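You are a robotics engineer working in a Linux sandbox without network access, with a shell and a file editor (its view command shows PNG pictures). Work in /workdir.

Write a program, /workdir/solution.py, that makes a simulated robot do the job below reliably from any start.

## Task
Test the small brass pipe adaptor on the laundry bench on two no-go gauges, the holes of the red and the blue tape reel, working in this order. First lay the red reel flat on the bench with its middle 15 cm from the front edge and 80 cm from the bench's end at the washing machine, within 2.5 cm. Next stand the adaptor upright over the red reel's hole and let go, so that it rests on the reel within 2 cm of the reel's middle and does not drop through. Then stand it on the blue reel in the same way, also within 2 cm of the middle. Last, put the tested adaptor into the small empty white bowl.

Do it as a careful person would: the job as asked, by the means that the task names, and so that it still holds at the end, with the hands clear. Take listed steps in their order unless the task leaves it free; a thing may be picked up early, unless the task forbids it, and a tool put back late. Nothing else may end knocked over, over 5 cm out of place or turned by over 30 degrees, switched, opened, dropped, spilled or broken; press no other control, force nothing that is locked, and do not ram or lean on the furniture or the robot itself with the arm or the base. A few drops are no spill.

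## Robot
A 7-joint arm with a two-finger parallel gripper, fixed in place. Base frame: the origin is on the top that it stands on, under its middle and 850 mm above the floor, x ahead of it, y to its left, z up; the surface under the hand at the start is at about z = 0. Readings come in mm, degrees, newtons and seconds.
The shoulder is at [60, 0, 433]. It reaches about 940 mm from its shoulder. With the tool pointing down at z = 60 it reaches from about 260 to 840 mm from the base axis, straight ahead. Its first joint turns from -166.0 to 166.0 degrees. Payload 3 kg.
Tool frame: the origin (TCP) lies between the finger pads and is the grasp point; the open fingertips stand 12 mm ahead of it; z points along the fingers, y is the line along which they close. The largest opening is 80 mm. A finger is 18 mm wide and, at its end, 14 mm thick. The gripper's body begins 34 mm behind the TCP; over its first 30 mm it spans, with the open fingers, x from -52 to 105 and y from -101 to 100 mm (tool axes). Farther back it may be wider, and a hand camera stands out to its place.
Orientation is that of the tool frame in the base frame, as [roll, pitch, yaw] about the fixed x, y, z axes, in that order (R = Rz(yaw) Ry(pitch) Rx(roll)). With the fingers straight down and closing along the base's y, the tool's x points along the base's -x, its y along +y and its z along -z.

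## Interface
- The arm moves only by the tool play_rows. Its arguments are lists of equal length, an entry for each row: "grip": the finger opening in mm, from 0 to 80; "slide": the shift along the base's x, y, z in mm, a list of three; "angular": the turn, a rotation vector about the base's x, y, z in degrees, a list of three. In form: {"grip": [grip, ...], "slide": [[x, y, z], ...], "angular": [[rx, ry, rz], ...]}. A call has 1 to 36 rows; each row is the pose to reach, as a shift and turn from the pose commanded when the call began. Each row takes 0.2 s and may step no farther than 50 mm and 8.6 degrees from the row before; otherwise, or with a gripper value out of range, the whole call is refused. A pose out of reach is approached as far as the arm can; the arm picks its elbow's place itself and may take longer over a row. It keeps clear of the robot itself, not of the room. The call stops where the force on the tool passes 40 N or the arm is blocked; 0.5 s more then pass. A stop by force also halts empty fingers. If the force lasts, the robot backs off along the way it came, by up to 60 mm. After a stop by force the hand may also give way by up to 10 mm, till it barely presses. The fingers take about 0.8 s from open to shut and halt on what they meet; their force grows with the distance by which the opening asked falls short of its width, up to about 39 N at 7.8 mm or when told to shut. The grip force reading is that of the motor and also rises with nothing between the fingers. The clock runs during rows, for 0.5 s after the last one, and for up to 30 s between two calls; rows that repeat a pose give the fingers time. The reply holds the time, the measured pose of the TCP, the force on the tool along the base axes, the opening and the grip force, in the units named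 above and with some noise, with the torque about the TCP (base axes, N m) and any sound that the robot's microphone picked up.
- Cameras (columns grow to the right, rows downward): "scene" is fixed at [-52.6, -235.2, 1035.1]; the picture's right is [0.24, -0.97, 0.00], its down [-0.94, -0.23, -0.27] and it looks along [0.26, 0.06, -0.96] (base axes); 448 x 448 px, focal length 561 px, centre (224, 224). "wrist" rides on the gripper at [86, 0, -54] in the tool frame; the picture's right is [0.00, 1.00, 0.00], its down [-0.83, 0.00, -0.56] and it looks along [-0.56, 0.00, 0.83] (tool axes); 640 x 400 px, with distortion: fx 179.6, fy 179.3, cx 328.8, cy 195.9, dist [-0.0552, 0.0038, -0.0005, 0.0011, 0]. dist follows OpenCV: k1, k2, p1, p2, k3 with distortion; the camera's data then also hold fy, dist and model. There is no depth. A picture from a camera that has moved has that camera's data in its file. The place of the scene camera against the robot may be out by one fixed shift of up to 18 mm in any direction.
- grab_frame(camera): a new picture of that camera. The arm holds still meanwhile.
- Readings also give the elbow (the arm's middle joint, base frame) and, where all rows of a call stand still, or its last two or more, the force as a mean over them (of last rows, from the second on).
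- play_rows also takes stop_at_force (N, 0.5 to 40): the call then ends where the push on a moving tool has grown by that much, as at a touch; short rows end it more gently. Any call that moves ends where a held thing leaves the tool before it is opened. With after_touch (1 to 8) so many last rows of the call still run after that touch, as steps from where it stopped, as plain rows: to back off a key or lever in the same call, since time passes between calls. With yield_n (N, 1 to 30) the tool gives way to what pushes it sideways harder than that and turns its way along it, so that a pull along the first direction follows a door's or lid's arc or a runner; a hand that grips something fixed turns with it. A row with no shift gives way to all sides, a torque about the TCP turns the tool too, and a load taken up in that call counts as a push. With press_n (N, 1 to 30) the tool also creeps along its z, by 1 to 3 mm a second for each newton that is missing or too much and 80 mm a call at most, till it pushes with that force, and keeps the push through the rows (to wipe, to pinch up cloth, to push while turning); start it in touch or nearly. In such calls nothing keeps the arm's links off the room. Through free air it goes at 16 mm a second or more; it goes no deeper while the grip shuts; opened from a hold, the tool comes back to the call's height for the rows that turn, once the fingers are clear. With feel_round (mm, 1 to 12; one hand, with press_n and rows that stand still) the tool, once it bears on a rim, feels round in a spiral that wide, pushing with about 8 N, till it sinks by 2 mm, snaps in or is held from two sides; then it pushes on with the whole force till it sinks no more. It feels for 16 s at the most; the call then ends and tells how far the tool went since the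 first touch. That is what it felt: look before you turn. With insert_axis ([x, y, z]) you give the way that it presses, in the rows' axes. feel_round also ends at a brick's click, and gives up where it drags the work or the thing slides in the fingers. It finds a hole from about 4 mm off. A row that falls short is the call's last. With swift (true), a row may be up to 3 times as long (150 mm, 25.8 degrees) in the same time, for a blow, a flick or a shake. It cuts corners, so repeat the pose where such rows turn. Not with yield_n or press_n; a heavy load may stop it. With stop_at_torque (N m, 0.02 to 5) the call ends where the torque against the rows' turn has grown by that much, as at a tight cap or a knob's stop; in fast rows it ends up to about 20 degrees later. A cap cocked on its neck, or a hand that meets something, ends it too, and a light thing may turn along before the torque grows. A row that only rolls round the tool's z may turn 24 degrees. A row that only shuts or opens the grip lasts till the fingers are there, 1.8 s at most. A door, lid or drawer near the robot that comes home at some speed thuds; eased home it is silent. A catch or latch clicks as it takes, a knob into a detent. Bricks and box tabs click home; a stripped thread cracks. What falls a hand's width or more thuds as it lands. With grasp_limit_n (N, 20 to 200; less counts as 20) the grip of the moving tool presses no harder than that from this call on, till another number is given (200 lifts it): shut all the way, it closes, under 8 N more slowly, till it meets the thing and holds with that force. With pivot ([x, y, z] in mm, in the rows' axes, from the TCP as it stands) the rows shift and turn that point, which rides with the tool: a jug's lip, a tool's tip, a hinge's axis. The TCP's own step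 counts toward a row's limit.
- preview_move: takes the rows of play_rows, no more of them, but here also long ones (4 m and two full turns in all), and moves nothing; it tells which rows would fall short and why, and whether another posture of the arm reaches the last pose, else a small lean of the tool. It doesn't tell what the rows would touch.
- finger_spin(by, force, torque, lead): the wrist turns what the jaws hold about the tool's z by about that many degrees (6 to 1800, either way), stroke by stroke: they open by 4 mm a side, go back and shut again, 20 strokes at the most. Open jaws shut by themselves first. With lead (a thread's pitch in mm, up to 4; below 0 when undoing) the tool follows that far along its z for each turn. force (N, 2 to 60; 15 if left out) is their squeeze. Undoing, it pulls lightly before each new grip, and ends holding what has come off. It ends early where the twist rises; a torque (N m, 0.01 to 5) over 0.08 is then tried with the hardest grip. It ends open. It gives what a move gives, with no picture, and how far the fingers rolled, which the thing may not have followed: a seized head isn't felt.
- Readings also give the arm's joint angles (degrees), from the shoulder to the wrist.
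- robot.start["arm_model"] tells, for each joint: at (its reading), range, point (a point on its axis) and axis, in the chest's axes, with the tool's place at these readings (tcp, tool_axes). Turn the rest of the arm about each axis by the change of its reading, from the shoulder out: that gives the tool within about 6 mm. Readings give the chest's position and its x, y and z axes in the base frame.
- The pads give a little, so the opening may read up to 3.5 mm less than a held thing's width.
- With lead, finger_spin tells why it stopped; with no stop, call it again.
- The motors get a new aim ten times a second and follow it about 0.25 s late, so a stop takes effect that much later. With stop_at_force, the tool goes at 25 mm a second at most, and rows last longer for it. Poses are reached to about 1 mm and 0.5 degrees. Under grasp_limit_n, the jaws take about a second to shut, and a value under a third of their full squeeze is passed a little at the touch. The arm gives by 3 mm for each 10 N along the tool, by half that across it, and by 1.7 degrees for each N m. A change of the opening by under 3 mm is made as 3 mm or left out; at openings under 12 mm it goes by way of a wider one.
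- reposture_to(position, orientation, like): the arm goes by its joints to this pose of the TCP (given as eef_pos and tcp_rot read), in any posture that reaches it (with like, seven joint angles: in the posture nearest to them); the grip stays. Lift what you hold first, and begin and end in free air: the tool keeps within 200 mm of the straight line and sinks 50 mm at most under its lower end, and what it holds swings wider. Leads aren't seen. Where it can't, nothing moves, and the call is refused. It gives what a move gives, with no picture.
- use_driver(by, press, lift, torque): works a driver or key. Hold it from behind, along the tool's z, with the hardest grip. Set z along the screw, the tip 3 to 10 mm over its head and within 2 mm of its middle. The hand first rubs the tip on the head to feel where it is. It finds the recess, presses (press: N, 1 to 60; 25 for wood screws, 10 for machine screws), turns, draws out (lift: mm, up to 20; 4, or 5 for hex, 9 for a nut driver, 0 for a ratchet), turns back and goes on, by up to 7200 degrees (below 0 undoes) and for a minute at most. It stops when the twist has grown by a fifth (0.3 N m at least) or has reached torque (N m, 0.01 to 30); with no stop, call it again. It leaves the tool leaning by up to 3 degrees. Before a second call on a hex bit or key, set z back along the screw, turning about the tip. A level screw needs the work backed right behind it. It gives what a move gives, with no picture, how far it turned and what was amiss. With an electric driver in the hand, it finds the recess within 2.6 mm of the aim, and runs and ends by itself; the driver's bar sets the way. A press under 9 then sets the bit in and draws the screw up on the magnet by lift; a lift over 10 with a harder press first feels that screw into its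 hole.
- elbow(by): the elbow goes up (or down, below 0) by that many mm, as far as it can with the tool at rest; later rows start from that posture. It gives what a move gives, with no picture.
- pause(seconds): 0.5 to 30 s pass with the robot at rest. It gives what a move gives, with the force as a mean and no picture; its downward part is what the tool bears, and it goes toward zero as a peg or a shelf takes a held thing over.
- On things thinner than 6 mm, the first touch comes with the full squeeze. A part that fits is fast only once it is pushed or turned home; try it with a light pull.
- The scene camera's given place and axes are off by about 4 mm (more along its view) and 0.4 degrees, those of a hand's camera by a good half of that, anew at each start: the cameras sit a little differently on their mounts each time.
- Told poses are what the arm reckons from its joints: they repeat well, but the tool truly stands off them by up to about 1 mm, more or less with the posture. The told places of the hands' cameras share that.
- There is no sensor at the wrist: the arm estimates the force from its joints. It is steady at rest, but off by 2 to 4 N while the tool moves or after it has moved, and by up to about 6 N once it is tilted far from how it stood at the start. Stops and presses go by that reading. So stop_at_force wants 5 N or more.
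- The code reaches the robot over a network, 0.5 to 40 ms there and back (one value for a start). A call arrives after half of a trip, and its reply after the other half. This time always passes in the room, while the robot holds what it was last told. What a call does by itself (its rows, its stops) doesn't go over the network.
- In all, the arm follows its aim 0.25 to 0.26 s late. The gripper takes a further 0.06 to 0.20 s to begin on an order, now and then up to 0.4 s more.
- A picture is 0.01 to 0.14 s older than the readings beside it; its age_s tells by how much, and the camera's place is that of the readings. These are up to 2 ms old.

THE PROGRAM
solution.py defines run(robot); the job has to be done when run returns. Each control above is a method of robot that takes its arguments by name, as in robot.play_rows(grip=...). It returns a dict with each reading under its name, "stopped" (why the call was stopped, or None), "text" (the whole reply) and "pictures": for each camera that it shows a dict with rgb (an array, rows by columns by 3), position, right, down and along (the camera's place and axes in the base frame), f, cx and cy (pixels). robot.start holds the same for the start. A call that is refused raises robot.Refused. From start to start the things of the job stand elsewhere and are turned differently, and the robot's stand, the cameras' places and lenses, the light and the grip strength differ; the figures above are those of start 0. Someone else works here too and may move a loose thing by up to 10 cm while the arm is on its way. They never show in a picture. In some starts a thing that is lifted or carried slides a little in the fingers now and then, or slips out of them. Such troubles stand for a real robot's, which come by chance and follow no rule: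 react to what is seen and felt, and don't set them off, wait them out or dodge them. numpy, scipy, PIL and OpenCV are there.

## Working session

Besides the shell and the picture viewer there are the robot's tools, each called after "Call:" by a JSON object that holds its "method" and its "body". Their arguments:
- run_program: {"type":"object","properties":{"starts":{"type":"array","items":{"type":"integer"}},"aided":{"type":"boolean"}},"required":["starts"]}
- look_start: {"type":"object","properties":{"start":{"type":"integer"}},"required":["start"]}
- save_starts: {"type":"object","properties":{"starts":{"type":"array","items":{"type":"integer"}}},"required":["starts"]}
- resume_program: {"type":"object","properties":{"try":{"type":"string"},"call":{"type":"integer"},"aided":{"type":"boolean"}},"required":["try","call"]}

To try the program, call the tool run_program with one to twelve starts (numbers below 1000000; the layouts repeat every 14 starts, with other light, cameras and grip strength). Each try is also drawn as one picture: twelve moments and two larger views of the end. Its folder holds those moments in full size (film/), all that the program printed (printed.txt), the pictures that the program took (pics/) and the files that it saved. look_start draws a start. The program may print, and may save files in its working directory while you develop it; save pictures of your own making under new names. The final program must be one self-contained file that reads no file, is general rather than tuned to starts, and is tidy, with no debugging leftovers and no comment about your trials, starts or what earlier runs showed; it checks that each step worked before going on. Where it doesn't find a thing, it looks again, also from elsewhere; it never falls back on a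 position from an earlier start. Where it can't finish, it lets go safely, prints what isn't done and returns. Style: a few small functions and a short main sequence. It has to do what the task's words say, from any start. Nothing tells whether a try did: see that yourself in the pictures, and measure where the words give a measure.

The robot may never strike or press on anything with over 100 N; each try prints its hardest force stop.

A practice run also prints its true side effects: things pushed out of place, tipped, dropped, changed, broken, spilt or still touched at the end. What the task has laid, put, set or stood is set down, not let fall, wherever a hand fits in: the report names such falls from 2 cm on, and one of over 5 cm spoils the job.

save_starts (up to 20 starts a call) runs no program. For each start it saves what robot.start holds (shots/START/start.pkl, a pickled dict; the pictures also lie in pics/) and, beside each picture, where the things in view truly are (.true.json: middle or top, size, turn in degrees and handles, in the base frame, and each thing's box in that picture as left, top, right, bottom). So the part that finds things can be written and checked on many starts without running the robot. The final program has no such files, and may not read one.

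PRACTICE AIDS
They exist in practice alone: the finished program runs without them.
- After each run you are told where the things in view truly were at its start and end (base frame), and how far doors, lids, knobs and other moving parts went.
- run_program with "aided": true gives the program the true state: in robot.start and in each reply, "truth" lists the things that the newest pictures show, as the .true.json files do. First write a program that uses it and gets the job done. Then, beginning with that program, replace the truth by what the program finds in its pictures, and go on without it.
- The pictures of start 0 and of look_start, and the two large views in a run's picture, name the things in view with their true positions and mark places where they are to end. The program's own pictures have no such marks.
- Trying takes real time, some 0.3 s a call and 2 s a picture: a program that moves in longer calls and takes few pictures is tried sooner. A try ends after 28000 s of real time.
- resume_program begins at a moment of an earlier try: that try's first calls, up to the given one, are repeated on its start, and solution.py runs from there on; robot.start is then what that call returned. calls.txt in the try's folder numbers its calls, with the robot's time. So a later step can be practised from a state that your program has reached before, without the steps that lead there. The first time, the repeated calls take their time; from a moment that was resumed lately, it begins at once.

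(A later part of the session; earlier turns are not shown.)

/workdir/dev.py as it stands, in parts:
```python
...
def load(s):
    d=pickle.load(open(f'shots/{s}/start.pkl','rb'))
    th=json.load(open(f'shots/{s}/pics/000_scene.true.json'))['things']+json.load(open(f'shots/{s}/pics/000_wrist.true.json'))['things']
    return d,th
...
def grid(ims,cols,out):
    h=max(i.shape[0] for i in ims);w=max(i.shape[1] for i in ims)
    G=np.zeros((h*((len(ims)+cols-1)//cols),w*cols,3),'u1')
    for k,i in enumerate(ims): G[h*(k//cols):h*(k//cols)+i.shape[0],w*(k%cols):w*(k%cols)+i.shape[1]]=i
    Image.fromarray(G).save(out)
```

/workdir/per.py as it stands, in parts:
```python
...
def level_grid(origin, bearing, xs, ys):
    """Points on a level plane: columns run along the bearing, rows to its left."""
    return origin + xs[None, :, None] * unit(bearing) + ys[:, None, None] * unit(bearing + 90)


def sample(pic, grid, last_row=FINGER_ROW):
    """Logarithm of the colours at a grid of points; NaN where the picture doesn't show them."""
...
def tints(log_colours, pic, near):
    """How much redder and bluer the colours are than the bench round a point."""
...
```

```bash
cd /workdir && ls && cat per.py && cat mot.py
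```

```text
dev.py
lay.py
mot.py
per.py
pics
runs
sheet.py
shots
solution.py
start0
t1.py
t2.py
t3.py
xlib.py
import cv2
import numpy as np
from scipy.optimize import least_squares
from scipy.spatial.transform import Rotation

UP = np.array([0.0, 0.0, 1.0])
REEL_HEIGHT, REEL_RADIUS = 15.0, 27.0
RIM_HEIGHT, RIM_RADIUS = 64.0, 67.0
HALF_ADAPTOR = 17.0
REEL_RINGS = [(REEL_RADIUS, -7.5), (REEL_RADIUS, 7.5)]
ADAPTOR_RINGS = [(10.5, -17.0), (14.6, -4.0), (14.6, 4.0), (10.5, 17.0)]
CIRCLE = np.array([[np.cos(a), np.sin(a)] for a in np.radians(np.arange(0, 360, 15))])
FINGER_ROW = 243


def unit(bearing):
    return np.array([np.cos(np.radians(bearing)), np.sin(np.radians(bearing)), 0.0])


def bearing_of(vector):
    return np.degrees(np.arctan2(vector[1], vector[0]))


def apart(a, b):
    return np.hypot(a[0] - b[0], a[1] - b[1])


def project(pic, points):
    """Pixel (column, row) of points of the base frame."""
    offset = points - pic["position"]
    depth = np.maximum(offset @ pic["along"], 1.0)
    x, y = offset @ pic["right"] / depth, offset @ pic["down"] / depth
    k1, k2, p1, p2, k3 = pic.get("dist", np.zeros(5))
    r2 = x * x + y * y
    gain = 1 + r2 * (k1 + r2 * (k2 + r2 * k3))
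    u = x * gain + 2 * p1 * x * y + p2 * (r2 + 2 * x * x)
    v = y * gain + 2 * p2 * x * y + p1 * (r2 + 2 * y * y)
    return np.stack([pic["f"] * u + pic["cx"] - 0.5, pic.get("fy", pic["f"]) * v + pic["cy"] - 0.5], -1)


def unproject(pic, pixel, height):
    """The point at this height that is seen at the pixel."""
    lens = np.array([[pic["f"], 0, pic["cx"]], [0, pic.get("fy", pic["f"]), pic["cy"]], [0, 0, 1]])
    x, y = cv2.undistortPoints(np.array([[pixel]]) + 0.5, lens, np.array(pic.get("dist", np.zeros(5))))[0, 0]
    ray = np.array([x, y, 1.0]) @ [pic["right"], pic["down"], pic["along"]]
    return pic["position"] + ray * (height - pic["position"][2]) / min(ray[2], -1e-3)


def level_grid(origin, bearing, xs, ys):
    """Points on a level plane: columns run along the bearing, rows to its left."""
    return origin + xs[None, :, None] * unit(bearing) + ys[:, None, None] * unit(bearing + 90)


def sample(pic, grid, last_row=FINGER_ROW):
    """Logarithm of the colours at a grid of points; NaN where the picture doesn't show them."""
    colours = np.log(pic["rgb"].astype(np.float32) + 6)
    if "dist" in pic:
        colours[last_row:] = np.nan
    pixels = np.clip(project(pic, grid), -9, 9999).astype(np.float32)
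    return cv2.remap(colours, pixels, None, cv2.INTER_LINEAR, borderValue=[np.nan] * 3)


def tints(log_colours, pic, near):
    """How much redder and bluer the colours are than the bench round a point."""
    span = np.arange(-150, 151, 10.0)
    bench = sample(pic, level_grid(near * [1, 1, 0], 0, span, span), 320).reshape(-1, 3)
    bench = bench[np.isfinite(bench[:, 0])]
    if len(bench) < 50:
        bench = np.log(pic["rgb"][:FINGER_ROW].reshape(-1, 3) + 6.0)
    excess = log_colours - log_colours[..., 1:2] - np.median(bench - bench[:, 1:2], 0)
    return excess[..., 0], excess[..., 2]


def outlines(pic, name, near):
    """Outlines of the patches that have a thing's colour, as their extents in the CIRCLE directions."""
    red, blue = tints(np.log(cv2.GaussianBlur(pic["rgb"].astype(np.float32), (0, 0), 0.6) + 6), pic, near)
    mask = {"red reel": (red > 0.27) & (blue > -0.12),
            "blue reel": (blue > 0.3) & (red < -0.12),
            "adaptor": (blue < -0.29) & (red > 0.04)}[name]
    mask = cv2.morphologyEx(mask.astype(np.uint8), cv2.MORPH_CLOSE, np.ones((3, 3), np.uint8))
    contours = cv2.findContours(mask, cv2.RETR_EXTERNAL, cv2.CHAIN_APPROX_NONE)[0]
    return [(c[:, 0] @ CIRCLE.T).max(0) + 0.5 for c in contours if cv2.contourArea(c) >= 12]


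def middle_of(outline):
    return 2 * outline @ CIRCLE / len(CIRCLE)


def mismatch(pic, outline, rings, centre, axis):
    """By how many mm an outline exceeds that of a round body, direction by direction."""
    side = np.cross(axis, [0.53, 0.6, 0.6])
    side /= np.linalg.norm(side)
    disc = CIRCLE @ [side, np.cross(axis, side)]
    points = centre + np.concatenate([radius * disc + level * axis for radius, level in rings])
    scale = (centre - pic["position"]) @ pic["along"] / pic["f"]
    return (outline - (project(pic, points) @ CIRCLE.T).max(0)) * scale


def fit_upright(pic, outline, rings, height):
    """Centre of an upright body with this outline and centre height, and the misfit in mm."""
    guess = unproject(pic, middle_of(outline), height)
    fit = least_squares(lambda xy: mismatch(pic, outline, rings, np.r_[xy, height], UP), guess[:2], loss="soft_l1")
    return np.r_[fit.x, height], np.abs(fit.fun).mean()


def candidates(pic, name, near, radius):
    rings, height = (ADAPTOR_RINGS, HALF_ADAPTOR) if name == "adaptor" else (REEL_RINGS, REEL_HEIGHT / 2)
    found = []
    for outline in outlines(pic, name, near):
        if apart(unproject(pic, middle_of(outline), height), near) < radius:
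            found.append((*fit_upright(pic, outline, rings, height), outline))
    return sorted(found, key=lambda f: f[1])


def fit_adaptor(views):
    """Centre and axis of the adaptor from its outlines in two pictures, and the misfit in mm."""
    def axis_of(p):
        return Rotation.from_rotvec([p[3], p[4], 0]).apply(UP)

    def errors(p):
        return np.concatenate([mismatch(pic, outline, ADAPTOR_RINGS, p[:3], axis_of(p)) for pic, outline in views])

    guess = unproject(views[0][0], middle_of(views[0][1]), 22.0)
    leans = [np.zeros(3)] + [1.4 * unit(bearing) for bearing in (0, 45, 90, 135)]
    fits = [least_squares(errors, np.r_[guess, lean[:2]], loss="soft_l1", x_scale=[1, 1, 1, .05, .05]) for lean in leans]
    best = min(fits, key=lambda fit: fit.cost)
    axis = axis_of(best.x)
    return best.x[:3], axis * np.copysign(1, axis[2]), np.abs(best.fun).mean()


def spot_bowl(pic, near, radius):
    """Centre of the best bright ring of the rim's size, or None."""
    span = np.arange(-radius - 72, radius + 73, 2.0)
    grid = level_grid(np.r_[near[:2], RIM_HEIGHT], 0, span, span)
    slope = np.nan_to_num(np.gradient(cv2.GaussianBlur(sample(pic, grid, 320)[..., 2], (0, 0), 1.0)))
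    slope /= np.hypot(*slope) + 0.015
    y, x = np.mgrid[-72:73:2.0, -72:73:2.0]
    r = np.hypot(x, y) + 1e-6
    ring = np.exp(-((r - RIM_RADIUS) / 2) ** 2) - 0.4 * np.exp(-((r - RIM_RADIUS + 9) / 2) ** 2)
    ring /= np.abs(ring).sum()
    score = -sum(cv2.filter2D(s, -1, ring * d / r) for s, d in zip(slope, (y, x)))[36:-36, 36:-36]
    row, column = np.unravel_index(score.argmax(), score.shape)
    rest=score.copy();rest[max(0,row-15):row+15,max(0,column-15):column+15]=0
    return grid[row + 36, column + 36], score.max(), rest.max()


def front_edge(pics, inside, bearings):
    """The straight step down in brightness that all pictures show at the bench's height."""
    outward, along = np.arange(10, 400, 2.0), np.arange(-450, 451, 10.0)
    kernel = np.array([[1, 1, 1, 1, -1, -1, -1, -1]], np.float32) / 4
    best = []
    for bearing in bearings:
        grid = level_grid(inside * [1, 1, 0], bearing, outward, along)
        steps = [cv2.filter2D(sample(pic, grid)[..., 1], -1, kernel) for pic in pics]
        score = np.min([np.nansum(np.clip(s, -0.06, 0.06), 0) / (np.isfinite(s).sum(0) + 15) for s in steps], 0)
        best.append((score.max(), bearing, outward[score.argmax()] - 1))
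    return sorted(best)[::-1]
import numpy as np, cv2, pickle
from scipy.spatial.transform import Rotation
SHOULDER = np.array([60.0, 0.0, 433.0])
def tool_axes(heading, tilt):
    return Rotation.from_euler("ZY", [heading, tilt + 180], degrees=True)
def azimuth(v): return np.degrees(np.arctan2(v[1], v[0]))
def posture(pos, heading, tilt):
    az = azimuth(pos - SHOULDER)
    lean = -tilt * np.cos(np.radians(heading - az))
    c, s = np.cos(np.radians(lean)), np.sin(np.radians(lean))
    out = np.hypot(*(pos - SHOULDER)[:2]) - 88 * c - 207 * s
    up = pos[2] - SHOULDER[2] - 88 * s + 207 * c
    span = np.hypot(out, up)
    if not 214 < span < 719: return None
    elbow = np.degrees(np.arccos((326.6**2 + 392.8**2 - span**2) / (2 * 326.6 * 392.8)))
    shoulder = np.degrees(np.arccos((326.6**2 + span**2 - 392.8**2) / (2 * 326.6 * span)))
    q2, q4 = np.degrees(np.arctan2(out, up)) - shoulder - 14.6, 206.8 - elbow
    return [az, q2, 0, q4, 0, 180 - q2 - q4 - lean, az - heading],span
class Arm:
    def __init__(s, robot):
        s.robot, s.state, s.grip = robot, robot.start, 80
        s.pos = np.array(s.state['eef_pos'])
    def log(s,n): 0 and print(n,s.pos.round(1),round(s.heading),round(s.tilt),'->',s.state['eef_pos'],s.state['tcp_rot'],s.state['joint angles'],s.state['stopped'],(posture(s.pos,s.heading,s.tilt) or [0,0])[1])
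    def swing(s,pos,heading,tilt=0):
        pos=np.array(pos,float)
        s.state=s.robot.reposture_to(position=pos.tolist(),orientation=tool_axes(heading,tilt).as_euler('xyz',degrees=True).tolist(),like=[float(q) for q in posture(pos,heading,tilt)[0]])
        s.pos,s.heading,s.tilt=pos,heading,tilt;s.log('swing')
    def glide(s,pos,heading=None,tilt=None,step=30,preview=False,**k):
        pos=np.array(pos,float);heading=s.heading if heading is None else heading;tilt=s.tilt if tilt is None else tilt
        n=int(np.ceil(max(1,np.linalg.norm(pos-s.pos)/step,np.hypot(heading-s.heading,tilt-s.tilt)/8)))
        t=np.arange(1,n+1)/n
        turns=[(tool_axes(s.heading+f*(heading-s.heading),s.tilt+f*(tilt-s.tilt))*tool_axes(s.heading,s.tilt).inv()).as_rotvec(degrees=True).tolist() for f in t]
        if preview: print(s.robot.preview_move(grip=[s.grip]*n,slide=np.outer(t,pos-s.pos).tolist(),angular=turns));return
        s.state=s.robot.play_rows(grip=[s.grip]*n,slide=np.outer(t,pos-s.pos).tolist(),angular=turns,**k)
        s.pos,s.heading,s.tilt=pos,heading,tilt;s.log('glide')
        if s.state['stopped'] or np.linalg.norm(pos-s.state['eef_pos'])>3: s.pos=np.array(s.state['eef_pos'])
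    def jaws(s,g): s.grip=g;s.glide(s.pos);print('width',s.state['width'])
```

```bash
cd /workdir && cat dev.py && cat t3.py && cat solution.py && cat sheet.py && ls runs runs/009_start15 shots/0 shots/0/pics
```

```text
import json,pickle,numpy as np,cv2
def load(s):
    d=pickle.load(open(f'shots/{s}/start.pkl','rb'))
    th=json.load(open(f'shots/{s}/pics/000_scene.true.json'))['things']+json.load(open(f'shots/{s}/pics/000_wrist.true.json'))['things']
    return d,th
def bench(th):
    b=[t for t in th if t['name']=='laundry bench'][0]
    a=np.radians(b['yaw']);R=np.array([[np.cos(a),-np.sin(a)],[np.sin(a),np.cos(a)]])
    return np.array(b['top'][:2]),R
def project(pic,P):
    d=P-np.array(pic['position'])
    z=d@np.array(pic['along']);zz=np.maximum(z,1e-3)
    x=d@np.array(pic['right'])/zz;y=d@np.array(pic['down'])/zz
    ok=z>1
    if 'dist' in pic:
        k1,k2,p1,p2,k3=pic['dist'];r2=x*x+y*y;ok&=r2<9
        g=1+k1*r2+k2*r2**2+k3*r2**3
        x,y=x*g+2*p1*x*y+p2*(r2+2*x*x),y*g+p1*(r2+2*y*y)+2*p2*x*y
    u=pic['f']*x+pic['cx'];v=pic.get('fy',pic['f'])*y+pic['cy']
    return np.where(ok,u,-1e4),np.where(ok,v,-1e4)
def ortho(pic,c,R,xr=(-1000,1300),yr=(-600,500),res=2,z=0):
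    X,Y=np.meshgrid(np.arange(xr[0],xr[1],res),np.arange(yr[1],yr[0],-res))
    P=np.stack([X,Y],-1)@R.T+c
    P=np.concatenate([P,np.full(X.shape+(1,),z)],-1)
    u,v=project(pic,P)
    return cv2.remap(pic['rgb'],(u-.5).astype('f4'),(v-.5).astype('f4'),cv2.INTER_LINEAR)
from PIL import Image,ImageDraw
import glob
def loadpic(f):
    p=json.load(open(f[:-4]+'.json'));p['rgb']=np.array(Image.open(f).convert('RGB'));return p
def grid(ims,cols,out):
    h=max(i.shape[0] for i in ims);w=max(i.shape[1] for i in ims)
    G=np.zeros((h*((len(ims)+cols-1)//cols),w*cols,3),'u1')
    for k,i in enumerate(ims): G[h*(k//cols):h*(k//cols)+i.shape[0],w*(k%cols):w*(k%cols)+i.shape[1]]=i
    Image.fromarray(G).save(out)
from per import *
import pickle,glob,time
np.set_printoptions(precision=1,suppress=True,linewidth=220)
for f in sorted(glob.glob('runs/009*/S.pkl')):
    S={n:(p,T) for n,p,T in pickle.load(open(f,'rb'))}
    T=S['scene'][1];g=lambda T,n:[np.array(t['centre'],float) for t in T if n in t['name']]
    b=[t for t in T if t['name']=='laundry bench'][0];c=np.array(b['top']);yaw=b['yaw']
    red,blue=g(T,'reel')[:2];m=(red+blue)/2;bowl=g(T,'small bowl')[0]
    print(f)
    t0=time.time();r=front_edge([S['A1'][0],S['A2'][0]],m,np.arange(0,360,1.5))
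    w=lambda a:(a+180)%360-180
    rival=[x for x in r if abs(w(x[1]-r[0][1]))>8][0]
    r2=front_edge([S['A1'][0],S['A2'][0]],m,r[0][1]+np.arange(-2,2,.1))[0]
    print('  edge %.3f rival %.3f'%(r[0][0],rival[0]),'dyaw %.1f'%w(r2[1]-yaw+90),'y %.1f'%((m+r2[2]*unit(r2[1])-c)@unit(yaw+90)),'t %.1f'%(time.time()-t0))
    for n in ('scene','A1','A2','B','red','blue','fit','bowl'):
        p,TT=S[n];o=''
        fit=(g(TT,'fitting') or g(T,'fitting'))[0]
        for name,t in (('red reel',red),('blue reel',blue),('adaptor',fit)):
            cs=candidates(p,name,m,500)
            o+=' | '+name[:3]+' '+' '.join(f'{"*" if apart(x[0],t)<25 else ""}{apart(x[0],t):.0f}/{x[1]:.1f}' for x in cs[:3])
        bb=spot_bowl(p,m,500);print('  ',n,o,'| bowl %.0f %.2f %.2f'%(apart(bb[0],bowl),bb[1],bb[2]))
    fit=g(S['fit2'][1],'fitting')[0]
    v=[(S[n][0],candidates(S[n][0],'adaptor',fit,40)) for n in ('fit','fit2')]
    if all(x[1] for x in v):
        ce,ax,e=fit_adaptor([(p,cs[0][2]) for p,cs in v]);print('   2view',ce-fit,'lean %.1f'%np.degrees(np.arccos(ax[2])),'%.2f'%e)
import numpy as np, cv2, pickle
from scipy.spatial.transform import Rotation
SHOULDER = np.array([60.0, 0.0, 433.0])
def tool_axes(heading, tilt):
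    return Rotation.from_euler("ZY", [heading, tilt + 180], degrees=True)
def azimuth(v): return np.degrees(np.arctan2(v[1], v[0]))
def posture(pos, heading, tilt):
    az = azimuth(pos - SHOULDER)
    lean = -tilt * np.cos(np.radians(heading - az))
    c, s = np.cos(np.radians(lean)), np.sin(np.radians(lean))
    out = np.hypot(*(pos - SHOULDER)[:2]) - 88 * c - 207 * s
    up = pos[2] - SHOULDER[2] - 88 * s + 207 * c
    span = np.hypot(out, up)
    if not 214 < span < 719: return None
    elbow = np.degrees(np.arccos((326.6**2 + 392.8**2 - span**2) / (2 * 326.6 * 392.8)))
    shoulder = np.degrees(np.arccos((326.6**2 + span**2 - 392.8**2) / (2 * 326.6 * span)))
    q2, q4 = np.degrees(np.arctan2(out, up)) - shoulder - 14.6, 206.8 - elbow
    return [az, q2, 0, q4, 0, 180 - q2 - q4 - lean, az - heading],span
class Arm:
    def __init__(s, robot):
        s.robot, s.state, s.grip = robot, robot.start, 80
        s.pos = np.array(s.state['eef_pos'])
    def log(s,n): 0 and print(n,s.pos.round(1),round(s.heading),round(s.tilt),'->',s.state['eef_pos'],s.state['tcp_rot'],s.state['joint angles'],s.state['stopped'],(posture(s.pos,s.heading,s.tilt) or [0,0])[1])
    def swing(s,pos,heading,tilt=0):
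        pos=np.array(pos,float)
        s.state=s.robot.reposture_to(position=pos.tolist(),orientation=tool_axes(heading,tilt).as_euler('xyz',degrees=True).tolist(),like=[float(q) for q in posture(pos,heading,tilt)[0]])
        s.pos,s.heading,s.tilt=pos,heading,tilt;s.log('swing')
    def glide(s,pos,heading=None,tilt=None,step=30,preview=False,**k):
        pos=np.array(pos,float);heading=s.heading if heading is None else heading;tilt=s.tilt if tilt is None else tilt
        n=int(np.ceil(max(1,np.linalg.norm(pos-s.pos)/step,np.hypot(heading-s.heading,tilt-s.tilt)/8)))
        t=np.arange(1,n+1)/n
        turns=[(tool_axes(s.heading+f*(heading-s.heading),s.tilt+f*(tilt-s.tilt))*tool_axes(s.heading,s.tilt).inv()).as_rotvec(degrees=True).tolist() for f in t]
        if preview: print(s.robot.preview_move(grip=[s.grip]*n,slide=np.outer(t,pos-s.pos).tolist(),angular=turns));return
        s.state=s.robot.play_rows(grip=[s.grip]*n,slide=np.outer(t,pos-s.pos).tolist(),angular=turns,**k)
        s.pos,s.heading,s.tilt=pos,heading,tilt;s.log('glide')
        if s.state['stopped'] or np.linalg.norm(pos-s.state['eef_pos'])>3: s.pos=np.array(s.state['eef_pos'])
    def jaws(s,g): s.grip=g;s.glide(s.pos);print('width',s.state['width'])
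def unit(a): return np.array([np.cos(np.radians(a)),np.sin(np.radians(a)),0])
def run(robot):
    a=Arm(robot);T=robot.start['truth'];S=[]
    g=lambda n:[np.array(t['centre'],float)*[1,1,0] for t in T if n in t['name']]
    fit,bowl,reels=g('fitting')[0],g('small bowl')[0],g('reel')
    b=[t for t in T if t['name']=='laundry bench'][0];c=np.array(b['top']);yaw=b['yaw']
    def shot(n):
        o=robot.grab_frame(camera='wrist');S.append((n,o['pictures']['wrist'],o['truth']))
    S.append(('scene',robot.start['pictures']['scene'],T));S.append(('start',robot.start['pictures']['wrist'],T))
    m=np.mean(reels,0);az=azimuth(m-SHOULDER);up=np.array([0,0,1.])
    fix=lambda h,p:azimuth(p-SHOULDER)-((azimuth(p-SHOULDER)-h+225)%360-225)
    a.swing(m+300*up,az);shot('A1')
    a.glide(m+150*unit(az)+230*up);shot('A2')
    ex,ey=unit(yaw),unit(yaw+90)
    cands=[c+ey*-110+ex*((m-c)@ex+s)+390*up for s in range(-200,200,20)]
    p=[p for p in cands if 380<np.hypot(*p[:2])<720][-1]
    a.swing(p,fix(yaw,p),-10);shot('B')
    for n,p in (('red',reels[0]),('blue',reels[1]),('fit',fit)):
        h=azimuth(p-SHOULDER)+(0 if n=='red' else 170)
        a.swing(p+170*up,h);a.glide(p+120*up);shot(n)
    a.glide(p+80*up+50*unit(h+90));shot('fit2');a.glide(p+170*up)
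    az=azimuth(bowl-SHOULDER);d=np.hypot(*(bowl-SHOULDER)[:2])
    r=np.clip(d-40,290,850);t=np.interp(r,[780,850],[0,20])
    a.swing(SHOULDER*[1,1,0]+r*unit(az)+170*up,az+180,t);a.glide(a.pos-35*up);shot('bowl')
    pickle.dump(S,open('S.pkl','wb'))
import sys,glob
from PIL import Image,ImageDraw
def sheet(files,out,cols=3,w=640,h=400):
    rows=(len(files)+cols-1)//cols
    im=Image.new('RGB',(w*cols,h*rows))
    for i,f in enumerate(files):
        p=Image.open(f);p.thumbnail((w,h));ImageDraw.Draw(p).text((3,3),f.split('/')[1]+' '+f.split('/')[-1],fill=(255,255,0))
        im.paste(p,(w*(i%cols),h*(i//cols)))
    im.save(out)
if __name__=='__main__': sheet(sys.argv[2:],sys.argv[1])
runs:
002_start8
003_start2
004_start2
005_start2
006_start0
006_start1
006_start2
008_start0
008_start1
009_start14
009_start15
009_start17
009_start20
009_start22
009_start24
009_start26

runs/009_start15:
S.pkl
calls.txt
film
film.png
pics
printed.txt
solution.py

shots/0:
pics
start.pkl

shots/0/pics:
000_scene.json
000_scene.png
000_scene.true.json
000_wrist.json
000_wrist.png
000_wrist.true.json
```

```bash
cd /workdir && ls runs/009_start15/pics && python3 -c "
from dev import *
import pickle,glob
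ims=[]
for f in sorted(glob.glob('runs/009*/S.pkl')):
    S={n:(p,T) for n,p,T in pickle.load(open(f,'rb'))}
    ims+= [S[n][0]['rgb'] for n in ('A1','B','bowl')]
grid(ims[:9],3,'pics/a.png');grid(ims[9:],3,'pics/b.png')
print(S['A1'][0].keys())
print([t for t in S['scene'][1] if 'bowl' in t['name'] or 'fitting' in t['name']])
"
```

```text
000_scene.json
000_scene.png
000_wrist.json
000_wrist.png
002_wrist.json
002_wrist.png
004_wrist.json
004_wrist.png
007_wrist.json
007_wrist.png
011_wrist.json
011_wrist.png
015_wrist.json
015_wrist.png
018_wrist.json
018_wrist.png
021_wrist.json
021_wrist.png
025_wrist.json
025_wrist.png
dict_keys(['position', 'right', 'down', 'along', 'f', 'cx', 'cy', 'fy', 'dist', 'model', 'age_s', 'rgb'])
[{'name': 'brass pipe fitting', 'centre': [366.0, 313.0, 17.0], 'size': [31.0, 27.0, 34.0], 'yaw': -98.0, 'tilt': 0, 'foot_top_z': [0.0, 34.0]}, {'name': 'small bowl', 'centre': [588.0, 652.0, 33.0], 'size': [136.0, 133.0, 66.0], 'yaw': 127.0, 'tilt': 0, 'foot_top_z': [0.0, 66.0]}]
```

View /workdir/pics/a.png

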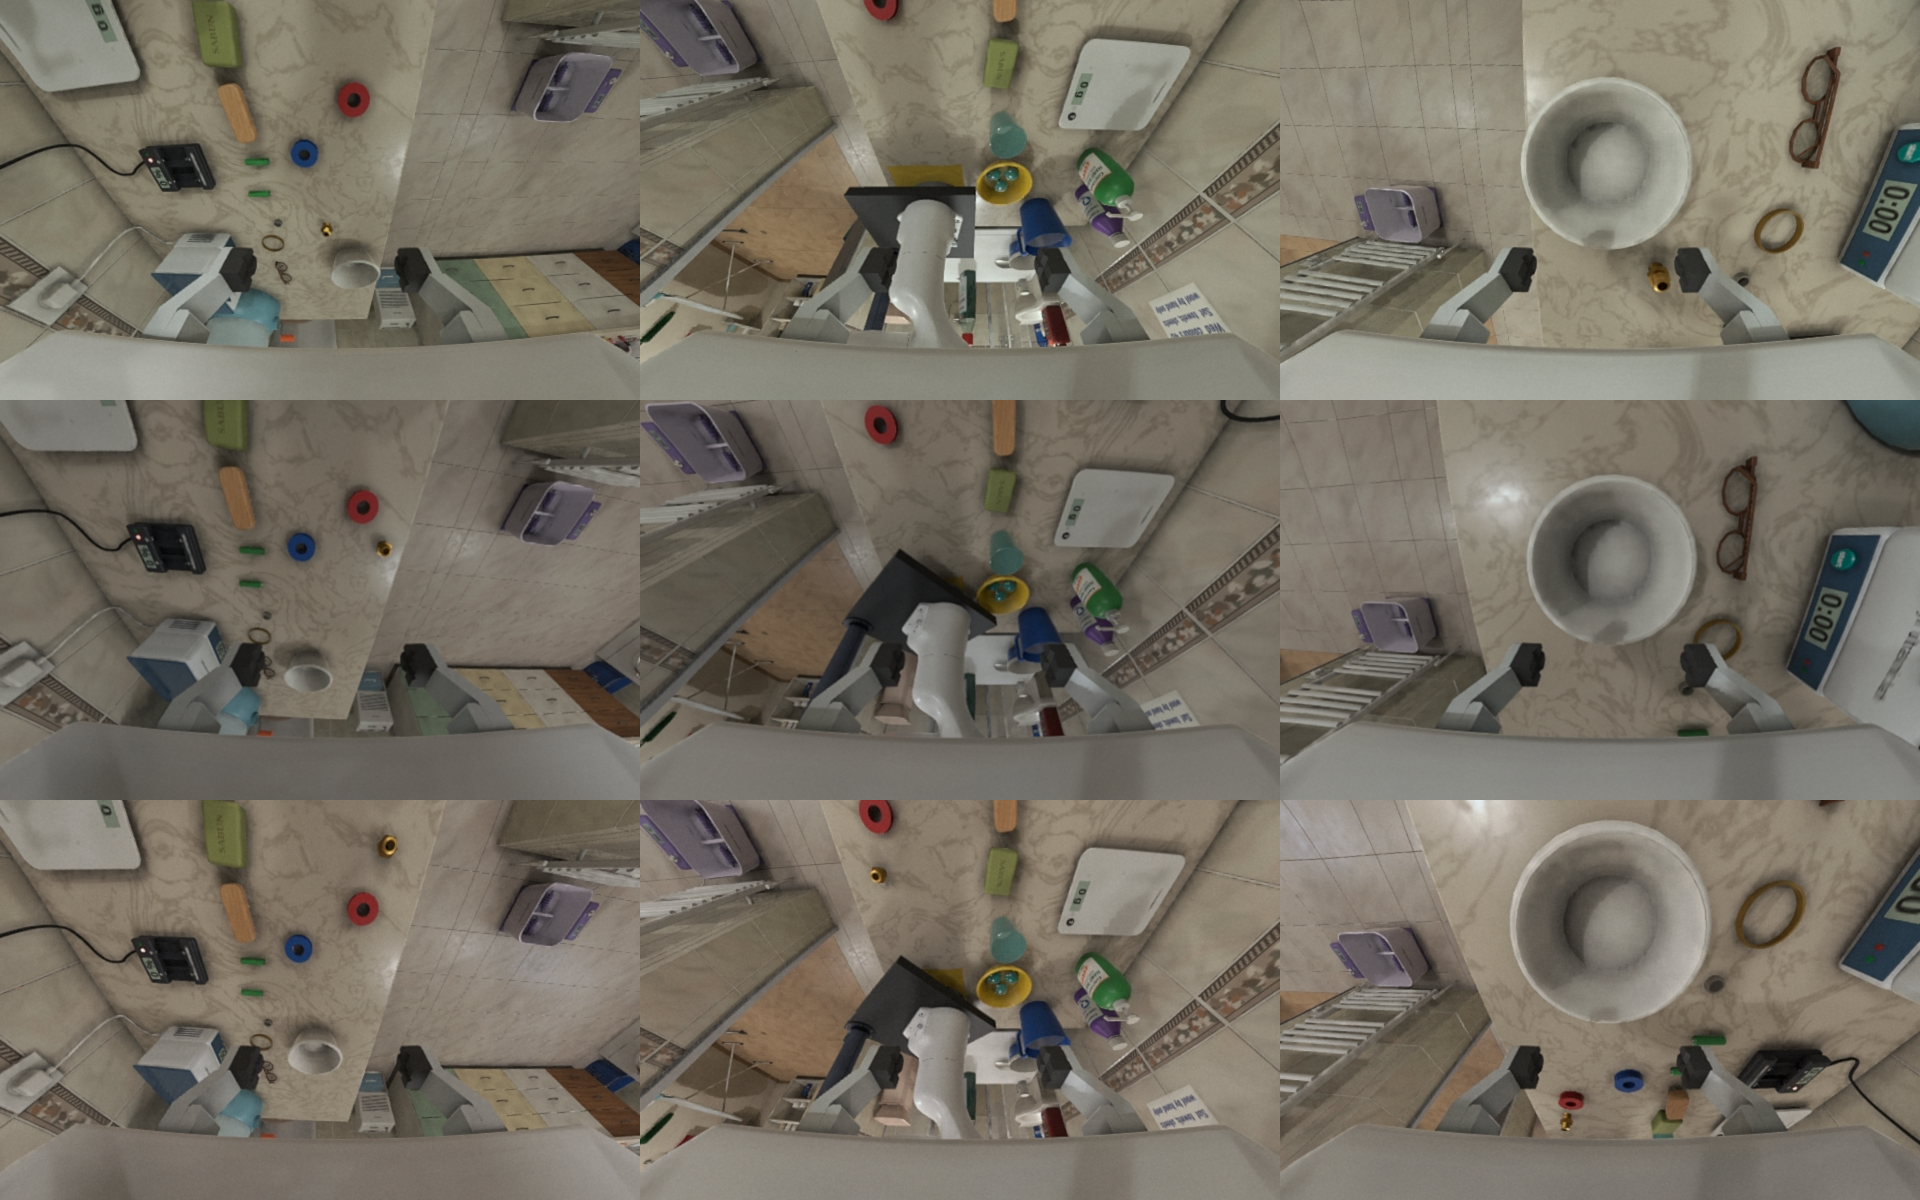

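View /workdir/pics/b.png

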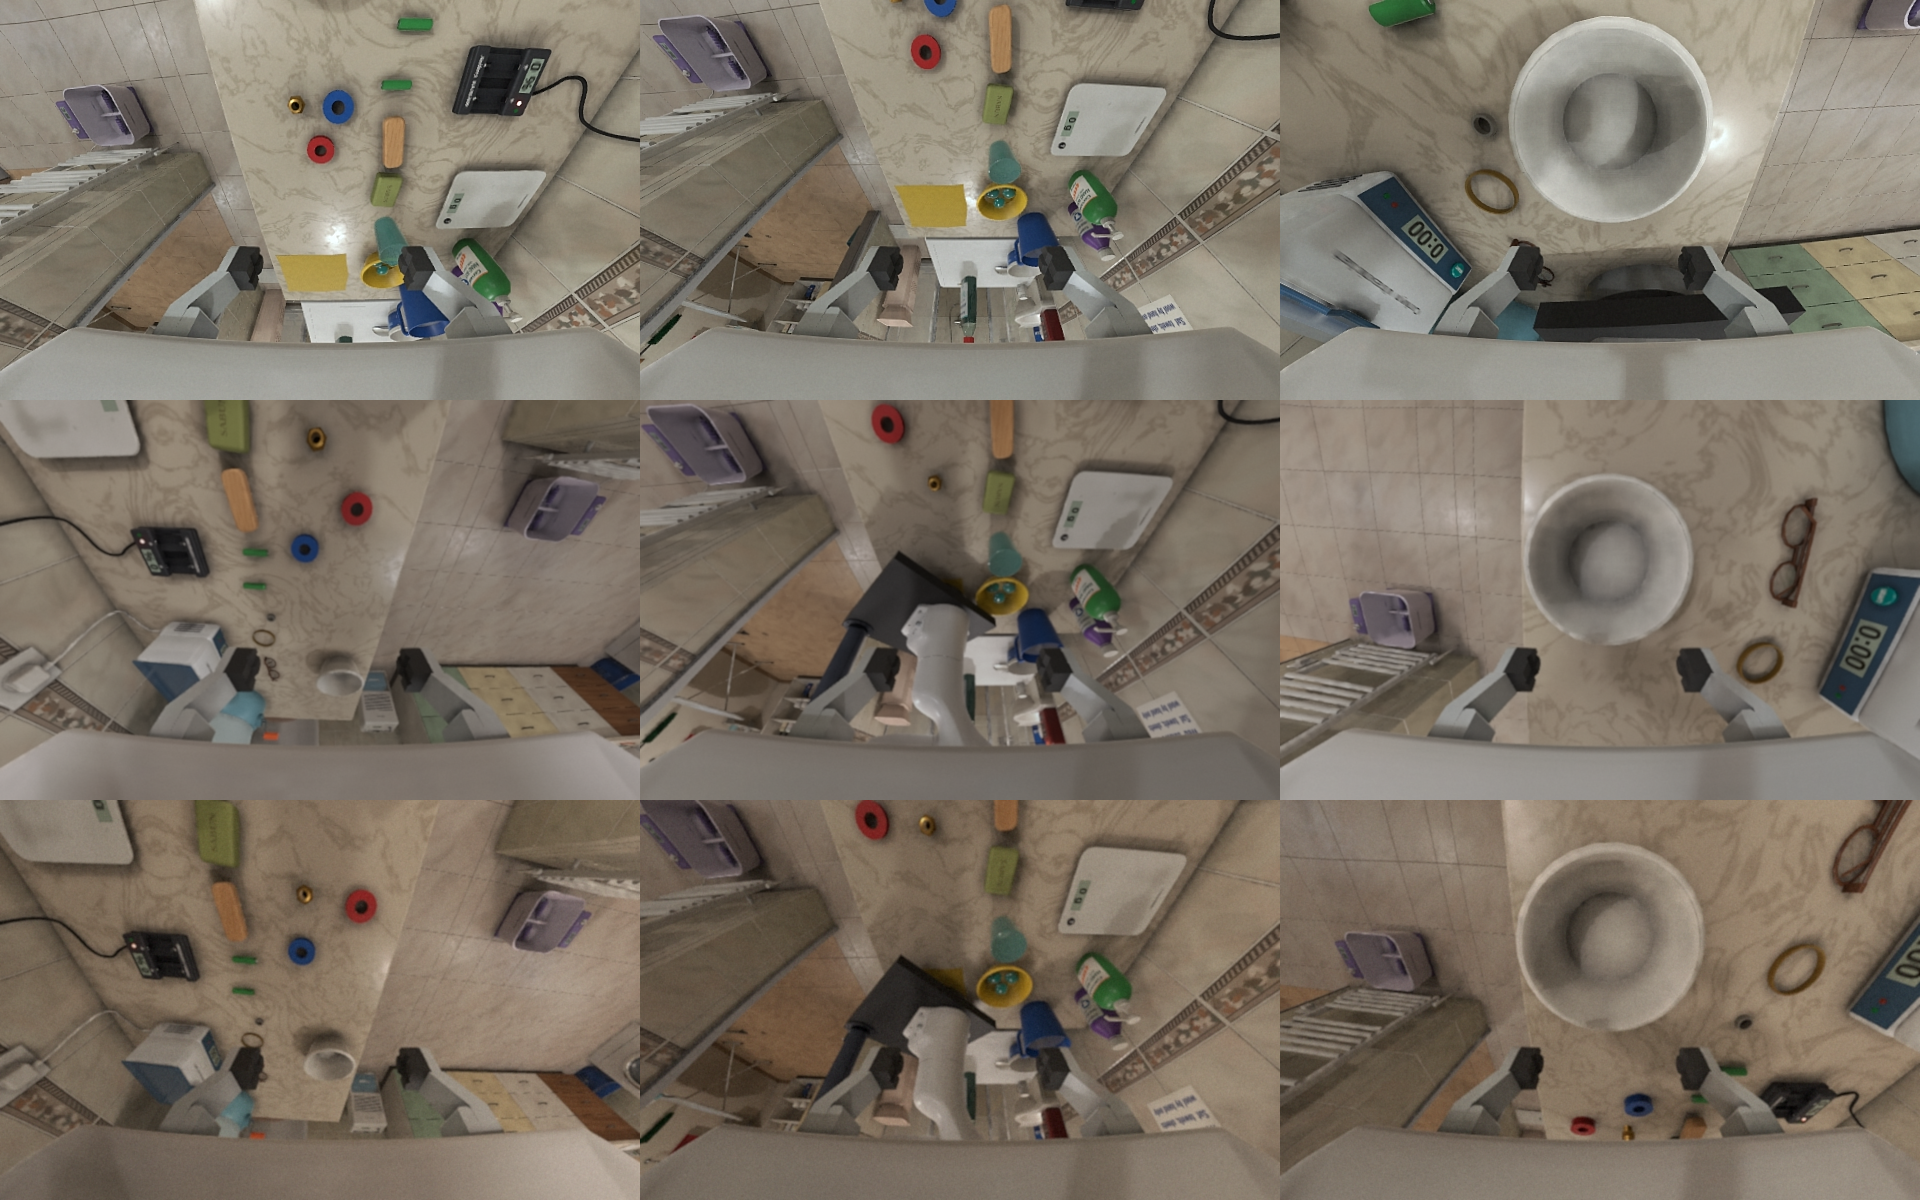

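```bash
cd /workdir && cat > t4.py <<'E'
from per import *
from dev import grid as G
import pickle,glob,time
np.set_printoptions(precision=2,suppress=True,linewidth=220)
ims=[]
for f in sorted(glob.glob('runs/009*/S.pkl')):
    S={n:(p,T) for n,p,T in pickle.load(open(f,'rb'))}
    g=lambda T,n:[np.array(t['centre'],float) for t in T if n in t['name']]
    for n in ('scene','A1','A2','bowl'):
        p,T=S[n];b=(g(T,'small bowl') or g(S['scene'][1],'small bowl'))[0]
        span=np.arange(-110,110,1.0)
        gr=level_grid(np.r_[b[:2],64],0,span,span)
        c=sample(p,gr,320);r,bl=tints(c,p,b)
        a=np.nan_to_num(np.exp(c)*1.4).clip(0,255).astype('u1');cv2.circle(a,(110,110),67,(255,0,0),1)
        ims+=[a,np.repeat(np.nan_to_num((bl-r)*600+100).clip(0,255).astype('u1')[...,None],3,2)]
G(ims,8,'pics/a.png')
E
python3 t4.py
```

```text
(no output)
```

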